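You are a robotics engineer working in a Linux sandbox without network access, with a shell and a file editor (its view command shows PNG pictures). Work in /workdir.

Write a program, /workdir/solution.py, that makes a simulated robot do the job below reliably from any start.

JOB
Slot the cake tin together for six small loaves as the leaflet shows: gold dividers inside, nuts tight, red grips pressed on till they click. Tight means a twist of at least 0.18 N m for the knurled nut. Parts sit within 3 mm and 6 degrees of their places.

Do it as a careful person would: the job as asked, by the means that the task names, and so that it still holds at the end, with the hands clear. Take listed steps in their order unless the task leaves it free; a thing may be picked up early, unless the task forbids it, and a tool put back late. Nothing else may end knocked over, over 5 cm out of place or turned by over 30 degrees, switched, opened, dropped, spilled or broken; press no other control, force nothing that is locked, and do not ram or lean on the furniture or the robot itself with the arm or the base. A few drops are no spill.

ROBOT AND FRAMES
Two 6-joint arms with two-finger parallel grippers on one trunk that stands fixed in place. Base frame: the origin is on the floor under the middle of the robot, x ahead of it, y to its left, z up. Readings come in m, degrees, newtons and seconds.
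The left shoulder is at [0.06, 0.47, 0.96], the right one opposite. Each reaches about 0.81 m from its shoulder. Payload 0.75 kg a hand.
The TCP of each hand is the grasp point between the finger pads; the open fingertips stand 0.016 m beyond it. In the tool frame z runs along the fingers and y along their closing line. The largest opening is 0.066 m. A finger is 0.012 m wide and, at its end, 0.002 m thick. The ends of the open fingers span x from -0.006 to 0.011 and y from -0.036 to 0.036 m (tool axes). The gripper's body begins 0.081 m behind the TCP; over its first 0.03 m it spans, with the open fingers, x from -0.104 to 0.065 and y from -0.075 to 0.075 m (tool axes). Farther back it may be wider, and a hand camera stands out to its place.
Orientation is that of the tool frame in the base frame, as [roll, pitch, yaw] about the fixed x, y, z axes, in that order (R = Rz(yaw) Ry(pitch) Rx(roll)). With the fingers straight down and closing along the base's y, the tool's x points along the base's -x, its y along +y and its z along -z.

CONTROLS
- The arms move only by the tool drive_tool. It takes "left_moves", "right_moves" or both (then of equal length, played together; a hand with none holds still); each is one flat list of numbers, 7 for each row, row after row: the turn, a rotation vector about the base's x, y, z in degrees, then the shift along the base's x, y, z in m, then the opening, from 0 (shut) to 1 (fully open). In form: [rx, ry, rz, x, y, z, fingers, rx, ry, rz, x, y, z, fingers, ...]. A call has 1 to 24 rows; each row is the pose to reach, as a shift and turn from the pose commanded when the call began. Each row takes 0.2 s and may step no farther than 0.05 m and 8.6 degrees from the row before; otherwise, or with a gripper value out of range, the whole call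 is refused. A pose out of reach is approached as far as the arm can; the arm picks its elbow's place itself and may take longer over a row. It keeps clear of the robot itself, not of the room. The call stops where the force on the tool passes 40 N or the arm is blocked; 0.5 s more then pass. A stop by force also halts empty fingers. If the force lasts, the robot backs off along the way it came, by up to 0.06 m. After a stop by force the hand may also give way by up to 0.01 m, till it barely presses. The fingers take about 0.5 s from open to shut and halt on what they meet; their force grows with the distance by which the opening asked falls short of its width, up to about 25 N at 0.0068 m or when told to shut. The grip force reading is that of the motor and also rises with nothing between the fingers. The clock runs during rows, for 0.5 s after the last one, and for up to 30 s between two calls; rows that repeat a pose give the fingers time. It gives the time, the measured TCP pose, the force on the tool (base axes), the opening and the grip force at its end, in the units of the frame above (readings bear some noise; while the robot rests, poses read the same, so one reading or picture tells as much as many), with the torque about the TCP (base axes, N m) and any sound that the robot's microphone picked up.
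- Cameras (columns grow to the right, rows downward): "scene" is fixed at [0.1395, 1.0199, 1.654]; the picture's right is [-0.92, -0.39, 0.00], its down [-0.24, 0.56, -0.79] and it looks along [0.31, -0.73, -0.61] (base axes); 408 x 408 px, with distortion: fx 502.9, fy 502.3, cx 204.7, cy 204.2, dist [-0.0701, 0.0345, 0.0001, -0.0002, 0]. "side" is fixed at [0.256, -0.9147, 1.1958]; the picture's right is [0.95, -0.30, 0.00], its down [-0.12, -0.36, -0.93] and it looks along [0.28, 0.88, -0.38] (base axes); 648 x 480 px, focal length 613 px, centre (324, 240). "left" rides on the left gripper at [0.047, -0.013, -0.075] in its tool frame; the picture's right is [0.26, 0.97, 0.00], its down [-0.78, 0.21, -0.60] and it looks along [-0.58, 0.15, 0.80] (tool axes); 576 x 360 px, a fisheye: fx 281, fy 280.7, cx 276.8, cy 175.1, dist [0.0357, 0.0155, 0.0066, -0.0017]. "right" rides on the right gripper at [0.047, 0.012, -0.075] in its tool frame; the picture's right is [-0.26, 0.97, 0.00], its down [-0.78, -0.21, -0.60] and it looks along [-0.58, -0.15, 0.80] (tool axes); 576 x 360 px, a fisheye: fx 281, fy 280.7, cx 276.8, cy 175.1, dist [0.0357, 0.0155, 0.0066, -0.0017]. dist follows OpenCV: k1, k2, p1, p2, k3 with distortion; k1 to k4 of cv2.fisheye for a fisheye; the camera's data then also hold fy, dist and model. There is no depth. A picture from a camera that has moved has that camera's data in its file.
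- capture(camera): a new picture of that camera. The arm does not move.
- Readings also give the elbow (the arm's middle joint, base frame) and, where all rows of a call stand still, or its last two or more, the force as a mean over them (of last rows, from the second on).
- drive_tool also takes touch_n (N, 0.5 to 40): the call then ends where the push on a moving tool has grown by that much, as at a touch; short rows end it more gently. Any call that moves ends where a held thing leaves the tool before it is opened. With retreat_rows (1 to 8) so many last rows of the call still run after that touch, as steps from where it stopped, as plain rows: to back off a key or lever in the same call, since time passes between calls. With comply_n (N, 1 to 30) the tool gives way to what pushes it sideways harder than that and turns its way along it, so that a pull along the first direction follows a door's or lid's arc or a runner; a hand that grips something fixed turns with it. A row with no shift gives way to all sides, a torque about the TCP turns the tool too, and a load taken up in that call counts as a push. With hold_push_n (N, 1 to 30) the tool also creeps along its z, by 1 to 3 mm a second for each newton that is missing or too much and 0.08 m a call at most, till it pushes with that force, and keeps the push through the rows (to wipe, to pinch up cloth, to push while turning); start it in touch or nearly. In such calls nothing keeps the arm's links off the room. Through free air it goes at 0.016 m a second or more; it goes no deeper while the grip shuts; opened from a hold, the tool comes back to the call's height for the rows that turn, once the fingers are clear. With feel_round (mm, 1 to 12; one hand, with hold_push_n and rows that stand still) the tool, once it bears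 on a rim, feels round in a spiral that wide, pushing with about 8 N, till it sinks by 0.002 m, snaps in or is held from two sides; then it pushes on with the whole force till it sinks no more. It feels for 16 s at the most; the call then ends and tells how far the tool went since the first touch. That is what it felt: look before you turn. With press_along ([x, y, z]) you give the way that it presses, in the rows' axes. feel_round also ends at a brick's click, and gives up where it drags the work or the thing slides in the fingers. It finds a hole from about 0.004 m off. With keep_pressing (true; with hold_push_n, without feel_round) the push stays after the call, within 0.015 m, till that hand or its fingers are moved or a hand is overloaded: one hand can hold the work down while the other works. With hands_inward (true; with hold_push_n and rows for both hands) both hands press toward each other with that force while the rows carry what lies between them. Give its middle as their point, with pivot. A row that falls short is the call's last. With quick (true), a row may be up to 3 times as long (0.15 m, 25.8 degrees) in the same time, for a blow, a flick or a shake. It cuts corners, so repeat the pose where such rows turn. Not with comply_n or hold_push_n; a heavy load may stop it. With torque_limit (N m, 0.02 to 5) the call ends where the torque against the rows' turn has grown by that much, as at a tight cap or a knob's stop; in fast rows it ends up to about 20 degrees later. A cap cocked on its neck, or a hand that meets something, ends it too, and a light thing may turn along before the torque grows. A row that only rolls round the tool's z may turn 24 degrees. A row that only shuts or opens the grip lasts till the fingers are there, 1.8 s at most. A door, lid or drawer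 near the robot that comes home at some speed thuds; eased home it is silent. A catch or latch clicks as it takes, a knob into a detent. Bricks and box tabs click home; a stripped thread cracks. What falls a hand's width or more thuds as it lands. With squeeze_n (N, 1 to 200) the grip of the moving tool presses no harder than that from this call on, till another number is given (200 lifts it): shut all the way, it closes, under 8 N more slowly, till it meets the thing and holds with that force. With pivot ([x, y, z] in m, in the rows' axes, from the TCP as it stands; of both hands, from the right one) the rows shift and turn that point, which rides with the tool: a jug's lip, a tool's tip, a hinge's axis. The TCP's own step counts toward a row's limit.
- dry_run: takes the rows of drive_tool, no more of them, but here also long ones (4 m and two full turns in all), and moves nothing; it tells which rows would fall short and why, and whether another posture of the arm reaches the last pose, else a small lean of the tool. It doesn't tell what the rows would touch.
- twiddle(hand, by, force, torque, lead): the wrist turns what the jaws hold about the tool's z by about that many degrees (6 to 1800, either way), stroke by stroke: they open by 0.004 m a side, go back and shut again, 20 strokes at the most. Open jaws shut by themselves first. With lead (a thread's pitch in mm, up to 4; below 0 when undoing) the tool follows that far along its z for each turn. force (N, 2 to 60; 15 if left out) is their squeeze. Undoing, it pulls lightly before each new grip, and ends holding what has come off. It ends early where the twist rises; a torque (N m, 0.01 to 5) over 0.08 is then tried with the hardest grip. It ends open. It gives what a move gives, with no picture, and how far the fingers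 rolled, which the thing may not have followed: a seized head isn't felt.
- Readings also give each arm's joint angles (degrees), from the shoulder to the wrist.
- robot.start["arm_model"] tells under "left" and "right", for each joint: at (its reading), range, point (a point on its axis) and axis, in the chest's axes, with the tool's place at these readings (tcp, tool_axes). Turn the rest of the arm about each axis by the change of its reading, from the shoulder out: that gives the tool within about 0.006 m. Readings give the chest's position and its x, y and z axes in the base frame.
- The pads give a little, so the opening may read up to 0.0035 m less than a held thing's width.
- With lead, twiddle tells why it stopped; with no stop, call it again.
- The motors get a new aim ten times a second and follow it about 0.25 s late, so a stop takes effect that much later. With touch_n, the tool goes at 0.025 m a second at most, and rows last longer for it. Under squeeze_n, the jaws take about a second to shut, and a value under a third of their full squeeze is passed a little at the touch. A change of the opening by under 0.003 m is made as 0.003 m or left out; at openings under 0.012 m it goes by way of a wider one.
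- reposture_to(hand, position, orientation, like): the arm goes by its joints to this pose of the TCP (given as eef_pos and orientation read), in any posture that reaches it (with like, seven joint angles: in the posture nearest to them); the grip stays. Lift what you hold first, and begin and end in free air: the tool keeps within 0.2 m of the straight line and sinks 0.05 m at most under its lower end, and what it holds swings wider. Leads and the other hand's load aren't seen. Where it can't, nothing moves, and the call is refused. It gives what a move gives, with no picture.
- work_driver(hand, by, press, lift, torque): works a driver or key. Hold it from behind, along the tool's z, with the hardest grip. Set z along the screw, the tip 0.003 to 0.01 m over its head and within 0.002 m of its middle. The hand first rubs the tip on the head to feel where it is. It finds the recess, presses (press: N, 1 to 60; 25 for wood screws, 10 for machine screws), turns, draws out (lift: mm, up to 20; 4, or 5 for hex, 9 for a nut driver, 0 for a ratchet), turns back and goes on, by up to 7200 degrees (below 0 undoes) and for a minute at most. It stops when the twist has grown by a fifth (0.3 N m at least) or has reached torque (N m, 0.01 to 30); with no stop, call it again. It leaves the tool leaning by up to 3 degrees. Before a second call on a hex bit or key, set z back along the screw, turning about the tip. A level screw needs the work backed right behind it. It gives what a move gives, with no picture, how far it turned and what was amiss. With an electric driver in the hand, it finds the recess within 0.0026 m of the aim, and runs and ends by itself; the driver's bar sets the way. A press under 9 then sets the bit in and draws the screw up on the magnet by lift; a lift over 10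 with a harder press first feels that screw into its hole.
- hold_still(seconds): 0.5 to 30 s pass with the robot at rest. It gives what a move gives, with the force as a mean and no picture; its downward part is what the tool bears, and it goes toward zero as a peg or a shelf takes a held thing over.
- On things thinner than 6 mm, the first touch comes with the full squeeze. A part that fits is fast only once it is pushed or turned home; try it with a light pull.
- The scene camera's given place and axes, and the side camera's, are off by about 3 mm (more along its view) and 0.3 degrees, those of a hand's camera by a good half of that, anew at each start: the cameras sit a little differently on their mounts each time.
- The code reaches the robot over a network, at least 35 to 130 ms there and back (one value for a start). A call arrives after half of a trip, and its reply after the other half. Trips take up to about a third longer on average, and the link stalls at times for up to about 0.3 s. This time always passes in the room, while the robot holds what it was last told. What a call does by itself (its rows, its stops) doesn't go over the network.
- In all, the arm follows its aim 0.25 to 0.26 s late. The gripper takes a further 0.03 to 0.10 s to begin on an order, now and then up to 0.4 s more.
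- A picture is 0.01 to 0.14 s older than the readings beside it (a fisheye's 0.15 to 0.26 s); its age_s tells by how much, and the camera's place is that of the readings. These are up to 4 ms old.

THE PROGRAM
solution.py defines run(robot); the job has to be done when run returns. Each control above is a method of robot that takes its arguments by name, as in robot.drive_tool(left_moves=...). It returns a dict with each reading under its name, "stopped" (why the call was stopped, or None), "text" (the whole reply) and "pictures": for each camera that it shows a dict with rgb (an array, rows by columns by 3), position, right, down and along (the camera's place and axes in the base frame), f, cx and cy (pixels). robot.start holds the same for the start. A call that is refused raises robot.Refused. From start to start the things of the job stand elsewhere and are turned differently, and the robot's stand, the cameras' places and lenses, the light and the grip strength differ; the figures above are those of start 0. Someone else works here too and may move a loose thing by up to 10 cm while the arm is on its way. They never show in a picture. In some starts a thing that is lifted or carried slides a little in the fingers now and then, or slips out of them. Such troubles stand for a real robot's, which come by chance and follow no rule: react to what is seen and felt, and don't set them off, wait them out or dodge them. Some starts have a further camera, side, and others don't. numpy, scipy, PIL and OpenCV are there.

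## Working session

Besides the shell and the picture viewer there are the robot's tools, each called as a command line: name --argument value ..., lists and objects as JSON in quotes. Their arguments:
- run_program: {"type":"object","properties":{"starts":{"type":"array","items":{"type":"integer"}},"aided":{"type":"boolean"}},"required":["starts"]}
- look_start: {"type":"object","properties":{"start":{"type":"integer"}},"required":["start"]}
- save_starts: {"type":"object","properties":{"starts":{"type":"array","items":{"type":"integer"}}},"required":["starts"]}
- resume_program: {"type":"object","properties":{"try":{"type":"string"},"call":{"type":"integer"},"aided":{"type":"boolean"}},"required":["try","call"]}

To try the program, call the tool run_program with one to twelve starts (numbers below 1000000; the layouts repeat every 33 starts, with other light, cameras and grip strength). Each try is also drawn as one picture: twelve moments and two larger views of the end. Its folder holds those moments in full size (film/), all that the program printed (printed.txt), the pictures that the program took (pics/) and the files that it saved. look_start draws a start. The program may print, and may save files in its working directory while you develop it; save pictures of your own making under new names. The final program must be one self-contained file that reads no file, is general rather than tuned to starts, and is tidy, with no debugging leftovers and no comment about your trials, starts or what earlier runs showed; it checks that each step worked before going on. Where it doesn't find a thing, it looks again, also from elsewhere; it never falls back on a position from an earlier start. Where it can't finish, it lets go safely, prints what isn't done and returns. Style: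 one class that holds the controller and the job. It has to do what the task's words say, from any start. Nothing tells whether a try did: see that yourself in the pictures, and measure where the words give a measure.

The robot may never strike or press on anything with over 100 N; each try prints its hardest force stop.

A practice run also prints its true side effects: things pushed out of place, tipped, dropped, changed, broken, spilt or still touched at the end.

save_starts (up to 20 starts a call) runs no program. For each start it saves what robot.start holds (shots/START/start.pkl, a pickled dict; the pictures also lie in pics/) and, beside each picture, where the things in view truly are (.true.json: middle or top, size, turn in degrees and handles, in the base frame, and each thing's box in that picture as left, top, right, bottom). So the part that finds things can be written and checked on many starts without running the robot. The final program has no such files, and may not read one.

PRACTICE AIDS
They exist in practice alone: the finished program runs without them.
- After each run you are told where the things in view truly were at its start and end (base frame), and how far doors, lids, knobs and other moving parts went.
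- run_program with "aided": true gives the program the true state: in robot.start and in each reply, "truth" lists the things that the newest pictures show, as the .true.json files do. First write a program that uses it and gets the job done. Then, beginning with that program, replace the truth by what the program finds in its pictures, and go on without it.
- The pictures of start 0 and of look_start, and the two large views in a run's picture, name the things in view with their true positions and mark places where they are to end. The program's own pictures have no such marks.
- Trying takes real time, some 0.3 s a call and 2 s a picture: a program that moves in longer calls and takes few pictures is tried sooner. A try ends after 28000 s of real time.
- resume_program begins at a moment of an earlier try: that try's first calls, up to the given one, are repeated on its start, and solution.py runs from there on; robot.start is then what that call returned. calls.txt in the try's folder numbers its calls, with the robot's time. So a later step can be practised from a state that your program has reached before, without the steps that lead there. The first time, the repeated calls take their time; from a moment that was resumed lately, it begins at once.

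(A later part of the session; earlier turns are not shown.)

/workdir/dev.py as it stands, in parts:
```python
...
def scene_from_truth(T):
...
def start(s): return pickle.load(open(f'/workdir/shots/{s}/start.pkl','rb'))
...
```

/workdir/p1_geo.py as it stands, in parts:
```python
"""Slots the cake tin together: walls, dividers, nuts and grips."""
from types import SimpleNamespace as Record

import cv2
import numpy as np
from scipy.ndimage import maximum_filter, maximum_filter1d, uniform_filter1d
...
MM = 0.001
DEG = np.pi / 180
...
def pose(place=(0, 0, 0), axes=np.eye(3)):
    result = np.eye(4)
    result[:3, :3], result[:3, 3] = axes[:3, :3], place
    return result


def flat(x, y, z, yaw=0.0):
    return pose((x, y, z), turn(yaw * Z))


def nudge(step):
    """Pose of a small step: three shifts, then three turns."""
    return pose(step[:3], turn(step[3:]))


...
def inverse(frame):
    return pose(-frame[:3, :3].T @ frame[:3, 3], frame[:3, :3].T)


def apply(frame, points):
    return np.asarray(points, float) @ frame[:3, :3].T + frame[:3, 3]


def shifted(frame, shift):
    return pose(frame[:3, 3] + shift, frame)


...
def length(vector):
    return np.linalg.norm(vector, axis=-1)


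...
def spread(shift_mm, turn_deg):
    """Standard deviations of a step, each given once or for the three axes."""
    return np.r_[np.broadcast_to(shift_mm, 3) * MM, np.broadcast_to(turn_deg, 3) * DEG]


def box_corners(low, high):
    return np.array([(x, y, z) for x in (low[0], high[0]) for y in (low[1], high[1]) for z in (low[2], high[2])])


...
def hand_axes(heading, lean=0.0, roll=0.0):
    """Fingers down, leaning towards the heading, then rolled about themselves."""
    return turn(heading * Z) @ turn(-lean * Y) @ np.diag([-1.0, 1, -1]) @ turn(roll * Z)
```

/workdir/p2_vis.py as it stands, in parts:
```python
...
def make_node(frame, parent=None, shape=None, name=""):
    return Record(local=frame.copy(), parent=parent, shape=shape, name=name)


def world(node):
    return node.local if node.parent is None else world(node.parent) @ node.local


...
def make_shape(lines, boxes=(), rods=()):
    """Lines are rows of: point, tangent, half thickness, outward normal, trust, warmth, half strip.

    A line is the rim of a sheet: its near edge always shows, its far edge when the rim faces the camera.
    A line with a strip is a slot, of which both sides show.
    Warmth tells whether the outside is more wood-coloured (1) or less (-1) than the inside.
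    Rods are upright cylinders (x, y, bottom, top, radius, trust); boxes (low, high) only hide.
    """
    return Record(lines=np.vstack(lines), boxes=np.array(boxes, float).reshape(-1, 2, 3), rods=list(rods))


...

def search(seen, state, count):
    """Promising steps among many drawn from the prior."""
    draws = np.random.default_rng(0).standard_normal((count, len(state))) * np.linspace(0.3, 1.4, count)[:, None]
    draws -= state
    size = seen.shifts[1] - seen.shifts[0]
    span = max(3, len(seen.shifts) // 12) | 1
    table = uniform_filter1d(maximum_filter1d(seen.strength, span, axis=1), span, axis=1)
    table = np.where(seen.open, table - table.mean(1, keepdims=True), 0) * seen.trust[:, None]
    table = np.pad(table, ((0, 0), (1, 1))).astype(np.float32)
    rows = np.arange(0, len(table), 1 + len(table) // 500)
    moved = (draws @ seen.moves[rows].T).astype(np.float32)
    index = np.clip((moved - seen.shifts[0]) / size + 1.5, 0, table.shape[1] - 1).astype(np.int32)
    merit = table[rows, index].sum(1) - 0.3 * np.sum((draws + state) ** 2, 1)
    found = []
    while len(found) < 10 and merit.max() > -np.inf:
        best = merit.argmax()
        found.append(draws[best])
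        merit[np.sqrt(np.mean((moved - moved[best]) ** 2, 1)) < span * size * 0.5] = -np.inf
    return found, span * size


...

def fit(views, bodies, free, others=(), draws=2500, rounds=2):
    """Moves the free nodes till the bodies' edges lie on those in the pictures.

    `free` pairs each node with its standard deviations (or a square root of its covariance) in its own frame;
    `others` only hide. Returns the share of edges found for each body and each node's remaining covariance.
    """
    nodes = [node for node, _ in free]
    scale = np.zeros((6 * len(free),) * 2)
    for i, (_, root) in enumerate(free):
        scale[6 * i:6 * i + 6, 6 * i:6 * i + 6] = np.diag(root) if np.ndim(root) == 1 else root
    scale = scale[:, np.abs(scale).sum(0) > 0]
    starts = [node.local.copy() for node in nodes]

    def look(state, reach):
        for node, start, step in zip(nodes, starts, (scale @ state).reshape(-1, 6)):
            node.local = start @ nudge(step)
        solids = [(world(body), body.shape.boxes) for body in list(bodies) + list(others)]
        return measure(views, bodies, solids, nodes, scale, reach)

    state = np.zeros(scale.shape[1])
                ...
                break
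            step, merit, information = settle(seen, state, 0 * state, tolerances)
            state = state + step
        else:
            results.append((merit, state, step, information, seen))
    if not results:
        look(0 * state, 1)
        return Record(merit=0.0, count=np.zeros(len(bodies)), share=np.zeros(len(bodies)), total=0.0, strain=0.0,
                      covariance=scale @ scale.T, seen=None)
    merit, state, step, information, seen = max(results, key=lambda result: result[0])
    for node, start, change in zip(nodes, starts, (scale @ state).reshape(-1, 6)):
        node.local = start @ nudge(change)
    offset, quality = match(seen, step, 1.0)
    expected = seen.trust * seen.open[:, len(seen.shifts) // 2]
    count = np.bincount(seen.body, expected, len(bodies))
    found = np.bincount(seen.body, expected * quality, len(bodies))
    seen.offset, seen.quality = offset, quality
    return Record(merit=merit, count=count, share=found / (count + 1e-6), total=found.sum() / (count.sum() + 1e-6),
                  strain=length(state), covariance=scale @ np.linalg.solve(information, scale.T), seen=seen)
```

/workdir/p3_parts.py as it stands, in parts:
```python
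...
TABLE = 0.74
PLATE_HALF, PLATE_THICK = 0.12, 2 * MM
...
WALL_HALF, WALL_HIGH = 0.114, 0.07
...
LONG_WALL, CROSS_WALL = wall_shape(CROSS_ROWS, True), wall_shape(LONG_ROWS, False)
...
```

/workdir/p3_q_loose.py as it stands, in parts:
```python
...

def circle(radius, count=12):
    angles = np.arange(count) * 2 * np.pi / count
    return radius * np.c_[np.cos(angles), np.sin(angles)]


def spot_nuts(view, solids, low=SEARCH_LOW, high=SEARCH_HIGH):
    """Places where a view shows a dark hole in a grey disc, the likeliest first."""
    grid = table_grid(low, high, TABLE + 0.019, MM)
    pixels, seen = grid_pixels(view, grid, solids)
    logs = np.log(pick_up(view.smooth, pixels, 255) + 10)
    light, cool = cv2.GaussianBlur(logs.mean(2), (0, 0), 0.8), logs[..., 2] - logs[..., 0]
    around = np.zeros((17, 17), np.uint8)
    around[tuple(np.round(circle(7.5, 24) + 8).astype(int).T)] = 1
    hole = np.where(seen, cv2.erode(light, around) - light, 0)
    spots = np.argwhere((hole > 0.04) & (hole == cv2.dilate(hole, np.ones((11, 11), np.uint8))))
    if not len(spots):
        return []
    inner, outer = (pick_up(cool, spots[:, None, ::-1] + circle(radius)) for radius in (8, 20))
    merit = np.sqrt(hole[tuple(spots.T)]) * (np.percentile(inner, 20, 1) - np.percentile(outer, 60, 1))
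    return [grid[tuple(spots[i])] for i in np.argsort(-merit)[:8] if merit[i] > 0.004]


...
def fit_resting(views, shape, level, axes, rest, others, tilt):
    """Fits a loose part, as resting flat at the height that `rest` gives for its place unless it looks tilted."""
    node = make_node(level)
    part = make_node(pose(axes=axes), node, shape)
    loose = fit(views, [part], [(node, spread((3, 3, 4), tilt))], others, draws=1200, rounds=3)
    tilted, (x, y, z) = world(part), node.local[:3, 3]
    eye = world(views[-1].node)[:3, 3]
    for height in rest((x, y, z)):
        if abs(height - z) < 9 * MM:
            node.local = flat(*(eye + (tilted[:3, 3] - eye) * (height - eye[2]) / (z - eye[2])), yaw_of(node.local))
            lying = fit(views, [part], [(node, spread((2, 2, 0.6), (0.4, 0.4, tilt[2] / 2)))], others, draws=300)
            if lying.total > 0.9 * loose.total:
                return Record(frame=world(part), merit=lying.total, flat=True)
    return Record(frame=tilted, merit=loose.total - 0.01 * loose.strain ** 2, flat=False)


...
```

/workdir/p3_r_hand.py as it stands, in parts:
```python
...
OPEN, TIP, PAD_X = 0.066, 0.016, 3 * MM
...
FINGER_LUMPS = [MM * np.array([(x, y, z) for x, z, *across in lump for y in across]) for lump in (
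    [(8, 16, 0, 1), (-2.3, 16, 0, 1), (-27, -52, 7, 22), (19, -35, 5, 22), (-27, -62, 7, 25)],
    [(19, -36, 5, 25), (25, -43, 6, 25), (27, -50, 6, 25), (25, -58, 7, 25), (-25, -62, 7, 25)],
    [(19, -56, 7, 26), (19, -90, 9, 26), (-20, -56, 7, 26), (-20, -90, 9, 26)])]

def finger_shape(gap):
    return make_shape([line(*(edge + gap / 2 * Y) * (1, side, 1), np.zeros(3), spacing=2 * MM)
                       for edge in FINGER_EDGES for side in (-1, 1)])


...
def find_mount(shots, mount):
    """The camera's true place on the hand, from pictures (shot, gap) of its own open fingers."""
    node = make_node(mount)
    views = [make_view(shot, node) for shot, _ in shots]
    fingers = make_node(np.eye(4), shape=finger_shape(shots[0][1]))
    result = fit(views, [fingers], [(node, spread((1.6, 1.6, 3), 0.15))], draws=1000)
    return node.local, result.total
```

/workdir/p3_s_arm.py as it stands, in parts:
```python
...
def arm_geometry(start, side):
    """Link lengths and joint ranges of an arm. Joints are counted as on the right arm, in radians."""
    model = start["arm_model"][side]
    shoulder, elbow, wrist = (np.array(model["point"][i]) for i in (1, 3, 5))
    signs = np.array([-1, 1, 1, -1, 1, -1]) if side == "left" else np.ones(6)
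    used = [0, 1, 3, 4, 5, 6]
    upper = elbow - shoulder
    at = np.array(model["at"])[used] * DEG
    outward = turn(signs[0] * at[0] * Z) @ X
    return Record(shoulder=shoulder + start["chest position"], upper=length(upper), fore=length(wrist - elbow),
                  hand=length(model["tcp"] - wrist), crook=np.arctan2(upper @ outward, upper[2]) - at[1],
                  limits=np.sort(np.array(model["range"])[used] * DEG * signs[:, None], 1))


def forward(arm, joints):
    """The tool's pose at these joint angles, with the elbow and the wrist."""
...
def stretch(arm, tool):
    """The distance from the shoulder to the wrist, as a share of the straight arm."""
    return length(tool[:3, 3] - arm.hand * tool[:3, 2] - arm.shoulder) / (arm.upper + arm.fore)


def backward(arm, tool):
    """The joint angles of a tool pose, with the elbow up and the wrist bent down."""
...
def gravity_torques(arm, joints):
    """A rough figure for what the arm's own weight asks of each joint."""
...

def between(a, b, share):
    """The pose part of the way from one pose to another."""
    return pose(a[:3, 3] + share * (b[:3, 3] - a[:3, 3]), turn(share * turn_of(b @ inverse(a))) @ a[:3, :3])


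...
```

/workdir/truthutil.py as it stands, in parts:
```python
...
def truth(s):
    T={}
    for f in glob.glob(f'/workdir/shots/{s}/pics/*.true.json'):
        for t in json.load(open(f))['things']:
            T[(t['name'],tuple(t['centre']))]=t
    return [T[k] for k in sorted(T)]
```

```bash
cd /workdir
python - <<'E'
s=open('p2_vis.py').read()
old=s[s.index('def search('):s.index('    size = seen.shifts[1]')]
s=s.replace(old,'''def search(seen, state, count):
    """Promising steps among many drawn from the prior, along the ways that show in the pictures."""
    sizes, ways = np.linalg.eigh(seen.moves.T @ seen.moves / len(seen.moves))
    ways = ways[:, sizes >= min(0.2, sizes[-1])].T
    draws = np.random.default_rng(0).standard_normal((count, len(ways))) * np.linspace(0.3, 1.4, count)[:, None]
    draws = draws @ ways - state
''')
old=s[s.index('def fit('):s.index('    starts = [node.local.copy()')]
s=s.replace(old,'''def fit(views, bodies, nodes, scale, others=(), draws=2500, rounds=2):
    """Moves the nodes till the bodies' edges lie on those in the pictures; `others` only hide.

    `scale` holds the nodes' standard deviations in their own frames, or a square root of their covariance.
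    Returns the share of edges found for each body, the move in units of `scale` and its information.
    """
    if np.ndim(scale) == 1:
        scale = np.diag(scale)[:, scale > 0]
''')
s=s.replace('''                      covariance=scale @ scale.T, seen=None)''','''                      state=0 * state, information=np.eye(len(state)), seen=None)''')
s=s.replace('''strain=length(state), covariance=scale @ np.linalg.solve(information, scale.T), seen=seen)''','''strain=length(state), state=state, information=information, seen=seen)''')
s=s.replace('''    return Record(lines=np.vstack(lines), boxes=np.array(boxes, float).reshape(-1, 2, 3), rods=list(rods))''','''    lines, boxes = np.vstack(lines), np.array(boxes, float).reshape(-1, 2, 3)
    points = [lines[:, :3]] + [box_corners(*box) for box in boxes]
    points += [apply(pose((x, y, top)), np.c_[circle(radius, 6), np.zeros(6)]) for x, y, _, top, radius, _ in rods]
    return Record(lines=lines, boxes=boxes, rods=list(rods), points=np.vstack(points))''')
open('p2_vis.py','w').write(s)
s=open('p3_q_loose.py').read()
circ=s[s.index('def circle('):s.index('def spot_nuts')]
s=s.replace(circ,'')
s=s.replace("[(node, spread((3, 3, 4), tilt))]","[node], spread((3, 3, 4), tilt)").replace("[(node, spread((2, 2, 0.6), (0.4, 0.4, tilt[2] / 2)))]","[node], spread((2, 2, 0.6), (0.4, 0.4, tilt[2] / 2))").replace("0.9 * loose.total","0.78 * loose.total")
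open('p3_q_loose.py','w').write(s)
s=open('p1_geo.py').read()
s=s.replace('def box_corners',circ+'def box_corners')
s=s.replace("import cv2\n","import cv2\n").replace('from types import','import time\nfrom itertools import product\nfrom types import')
open('p1_geo.py','w').write(s)
s=open('p3_r_hand.py').read()
s=s.replace("[(node, spread((1.6, 1.6, 3), 0.15))]","[node], spread((1.6, 1.6, 3), 0.15)")
s=s.replace('''def finger_shape(gap):''','''BODY_LUMPS = [box_corners(*box) * MM for box in (((-104, -75, -125), (65, 75, -81)), ((30, -35, -110), (68, 35, -68)),
                                                 ((-50, -50, -230), (50, 50, -110)))]
FINGER_FACES, BODY_FACES = ([np.unique(ConvexHull(lump).equations.round(6), axis=0) for lump in lumps]
                            for lumps in (FINGER_LUMPS, BODY_LUMPS))


def hand_points(tool, gap):
    """The corners of a hand."""
    fingers = np.vstack(FINGER_LUMPS) + gap / 2 * Y
    return apply(tool, np.vstack([fingers, fingers * (1, -1, 1), *BODY_LUMPS]))


def room(tool, gap, points, floor):
    """The least distance of a hand's fingers, and of its body, from these points and from the floor."""
    local = apply(inverse(tool), points)
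    local = local[length(local + 0.08 * Z) < 0.2]
    folded = np.c_[local[:, 0], np.abs(local[:, 1]) - gap / 2, local[:, 2]]
    heights = hand_points(tool, gap)[:, 2] - floor
    count = 8 * len(BODY_LUMPS)
    return [min(low.min(), *((spots @ faces[:, :3].T + faces[:, 3]).max(1).min(initial=1) for faces in lumps))
            for spots, lumps, low in ((folded, FINGER_FACES, heights[:-count] + 0.01), (local, BODY_FACES, heights[-count:]))]


def pinch(point, axes, depth):
    """The tool pose with these axes whose pads are centred on a point and reach so far below it."""
    corners = np.array([(8 * MM, 0, TIP), (-2.3 * MM, 0, TIP)]) @ axes.T
    back = (-depth - (corners[:, 2].min() - corners[:, 2].mean())) / axes[2, 2]
    return pose(point + axes[:, 2] * back - corners.mean(0), axes)


def finger_shape(gap):''')
open('p3_r_hand.py','w').write(s)
s=open('p3_s_arm.py').read()
s=s.replace('''def between(a, b, share):''','''DRIFT = spread(0.6, 0.15)
# How far an arm may be off: joint zeros, joints' flex under load, shoulder's place, tool's place, and the rest.
ARM_DOUBT = np.r_[DEG * np.array([1.5, 0.6, 0.8, 3, 2, 2]), DEG * np.array([0, 0.2, 0.2, 0.2, 0.2, 0]),
                  spread(3.5, (0.3, 0.3, 0)), spread(0.8, 0.3), DRIFT]


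def true_pose(arm, joints, errors):
    """Where the tool really is at these readings."""
    zeros, flex, base, tool, drift = errors.reshape(5, 6)
    frame = forward(arm, joints + zeros + flex * gravity_torques(arm, joints))[0]
    return pose(arm.shoulder) @ nudge(base) @ pose(-arm.shoulder) @ frame @ nudge(tool + drift)


def joints_for(arm, goal):
    """The readings at which the tool really is at the goal."""
    zeros, flex, base, tool, drift = arm.errors.reshape(5, 6)
    frame = pose(arm.shoulder) @ inverse(nudge(base)) @ pose(-arm.shoulder) @ goal @ inverse(nudge(tool + drift))
    joints = backward(arm, frame) - zeros
    return joints - flex * gravity_torques(arm, joints)


EASY_REACH, FULL_REACH = 0.93, 0.972


def effort(arm, tool):
    """How awkward a pose is for an arm: 0 when easy, 1 at the limit of what it does precisely."""
    tool = shifted(tool, -arm.errors[12:15])
    joints = backward(arm, tool)
    return max(0, (stretch(arm, tool) - EASY_REACH) / (FULL_REACH - EASY_REACH), (35 - joints[4] / DEG) / 20,
               *(1.4 - np.minimum(joints - arm.limits[:, 0], arm.limits[:, 1] - joints) / (20 * DEG)))


def within_reach(arm, tool):
    """The pose, drawn in towards the shoulder as far as needed."""
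    wrist = tool[:3, 3] - arm.hand * tool[:3, 2] - arm.shoulder - arm.errors[12:15]
    most = np.sqrt(max((FULL_REACH * (arm.upper + arm.fore)) ** 2 - wrist[2] ** 2, 0.01))
    return shifted(tool, wrist * (1, 1, 0) * min(0, most / length(wrist[:2]) - 1))


def bearing(arm, point):
    """The heading from an arm's shoulder to a point."""
    return np.arctan2(point[1] - arm.shoulder[1], point[0] - arm.shoulder[0])


def between(a, b, share):''')
s=s.replace("    return Record(shoulder=shoulder","    return Record(side=side, errors=np.zeros(30), shoulder=shoulder")
open('p3_s_arm.py','w').write(s)
E
cat > t10.py <<'E'
from dev import *
arms={h:arm_geometry(start(0),h) for h in('left','right')}
for a in arms.values(): print((a.limits/DEG).round(0).tolist())
def pts(nodes): return np.vstack([apply(world(n),n.shape.points) for n in nodes])
def holds(arm,seat,obst,offs):
    best=(9,)
    for lean,off in product(range(0,41,5),offs):
        h=pinch(np.array([off*MM,0,WALL_HIGH]),hand_axes(0,lean*DEG),17*MM)
        g=seat@h; e=max(effort(arm,g),effort(arm,shifted(g,0.085*Z)))
        f,b=room(g,0.012,obst,TABLE)
        if f<2*MM or b<5*MM: continue
        c=e+abs(off)/200+lean/200
        if c<best[0]: best=(c,e,lean,off,f,b)
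    return '%.1f/%d/%d'%best[1:4] if len(best)>1 else 'none'
done=set()
for s in range(33):
    plate,small,large,walls=scene_from_truth(truth(s)); S=small.local[:3,3]
    key=(round(S[0]/0.05-0.9),round(S[1]/0.05-0.6))
    if key in done: continue
    done.add(key)
    plate.local=flat(max(0.40,S[0]-0.12),S[1]-0.314,TABLE,-45*DEG); placed=[plate]; o='%2d S %.3f %.3f'%(s,S[0],S[1])
    for y in (0.09,-0.09,0):
        w=make_node(flat(0,y,PLATE_THICK),plate,LONG_WALL); o+=' '+holds(arms['left'],world(w),pts(placed),range(0,-65,-10)); placed.append(w)
    o+=' |'
    for x in (-0.09,0.09,-0.03,0.03):
        w=make_node(flat(x,0,PLATE_THICK,90*DEG),plate,CROSS_WALL); o+=' '+holds(arms['right'],world(w),pts(placed),range(50,-65,-5)); placed.append(w)
    print(o)
E
python t10.py
```

```text
[[-175.0, 175.0], [-104.0, 70.0], [2.0, 178.0], [-175.0, 175.0], [-105.0, 126.0], [-175.0, 175.0]]
[[-175.0, 175.0], [-104.0, 70.0], [2.0, 178.0], [-175.0, 175.0], [-105.0, 126.0], [-175.0, 175.0]]
 0 S 0.545 0.230 0.0/25/-60 0.3/35/-60 0.2/30/-50 | 0.0/5/-15 0.0/5/-15 0.0/5/-15 0.0/0/-20
 1 S 0.549 0.276 0.0/25/-30 0.1/30/-50 0.0/25/-40 | 0.0/20/-15 0.0/15/-15 0.0/15/-15 0.0/15/-15
 3 S 0.495 0.280 0.0/25/-10 0.0/25/-50 0.0/25/-20 | 0.0/15/-15 0.0/10/-15 0.0/10/-15 0.0/10/-15
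 4 S 0.445 0.330 0.0/15/0 0.0/25/0 0.0/20/0 | 0.0/25/-35 0.0/20/-15 0.0/25/-15 0.0/20/-15
 6 S 0.545 0.330 0.0/20/0 0.0/25/-10 0.0/25/0 | 0.0/25/-45 0.0/25/-15 0.0/25/-30 0.0/25/-15
 7 S 0.495 0.230 0.0/25/-50 0.2/35/-60 0.1/25/-60 | 0.0/0/-15 0.0/0/-15 0.0/0/-15 0.0/0/-15
 8 S 0.595 0.280 0.0/25/-60 0.1/30/-60 0.1/25/-60 | 0.0/25/-25 0.0/25/-20 0.0/25/-15 0.0/25/-15
11 S 0.495 0.330 0.0/15/0 0.0/25/0 0.0/20/0 | 0.0/25/-35 0.0/20/-15 0.0/25/-15 0.0/20/-15
13 S 0.595 0.180 0.6/40/-50 1.0/40/-60 0.6/40/-60 | 0.0/5/-15 0.0/10/-15 0.0/5/-15 0.0/5/-15
14 S 0.445 0.280 0.0/25/-10 0.0/25/-50 0.0/25/-20 | 0.0/15/-15 0.0/10/-15 0.0/10/-15 0.0/10/-15
18 S 0.442 0.228 0.0/25/-50 0.2/35/-60 0.1/25/-60 | 0.0/0/-15 0.0/0/-15 0.0/0/-15 0.0/0/-15
22 S 0.545 0.180 0.3/30/-60 0.7/40/-60 0.4/40/-50 | 0.0/0/-15 0.0/0/-15 0.0/0/15 0.0/0/-15
24 S 0.545 0.380 0.0/10/0 0.0/15/0 0.0/10/0 | 0.2/35/-50 0.0/25/-50 0.1/30/-50 0.0/25/-60
```

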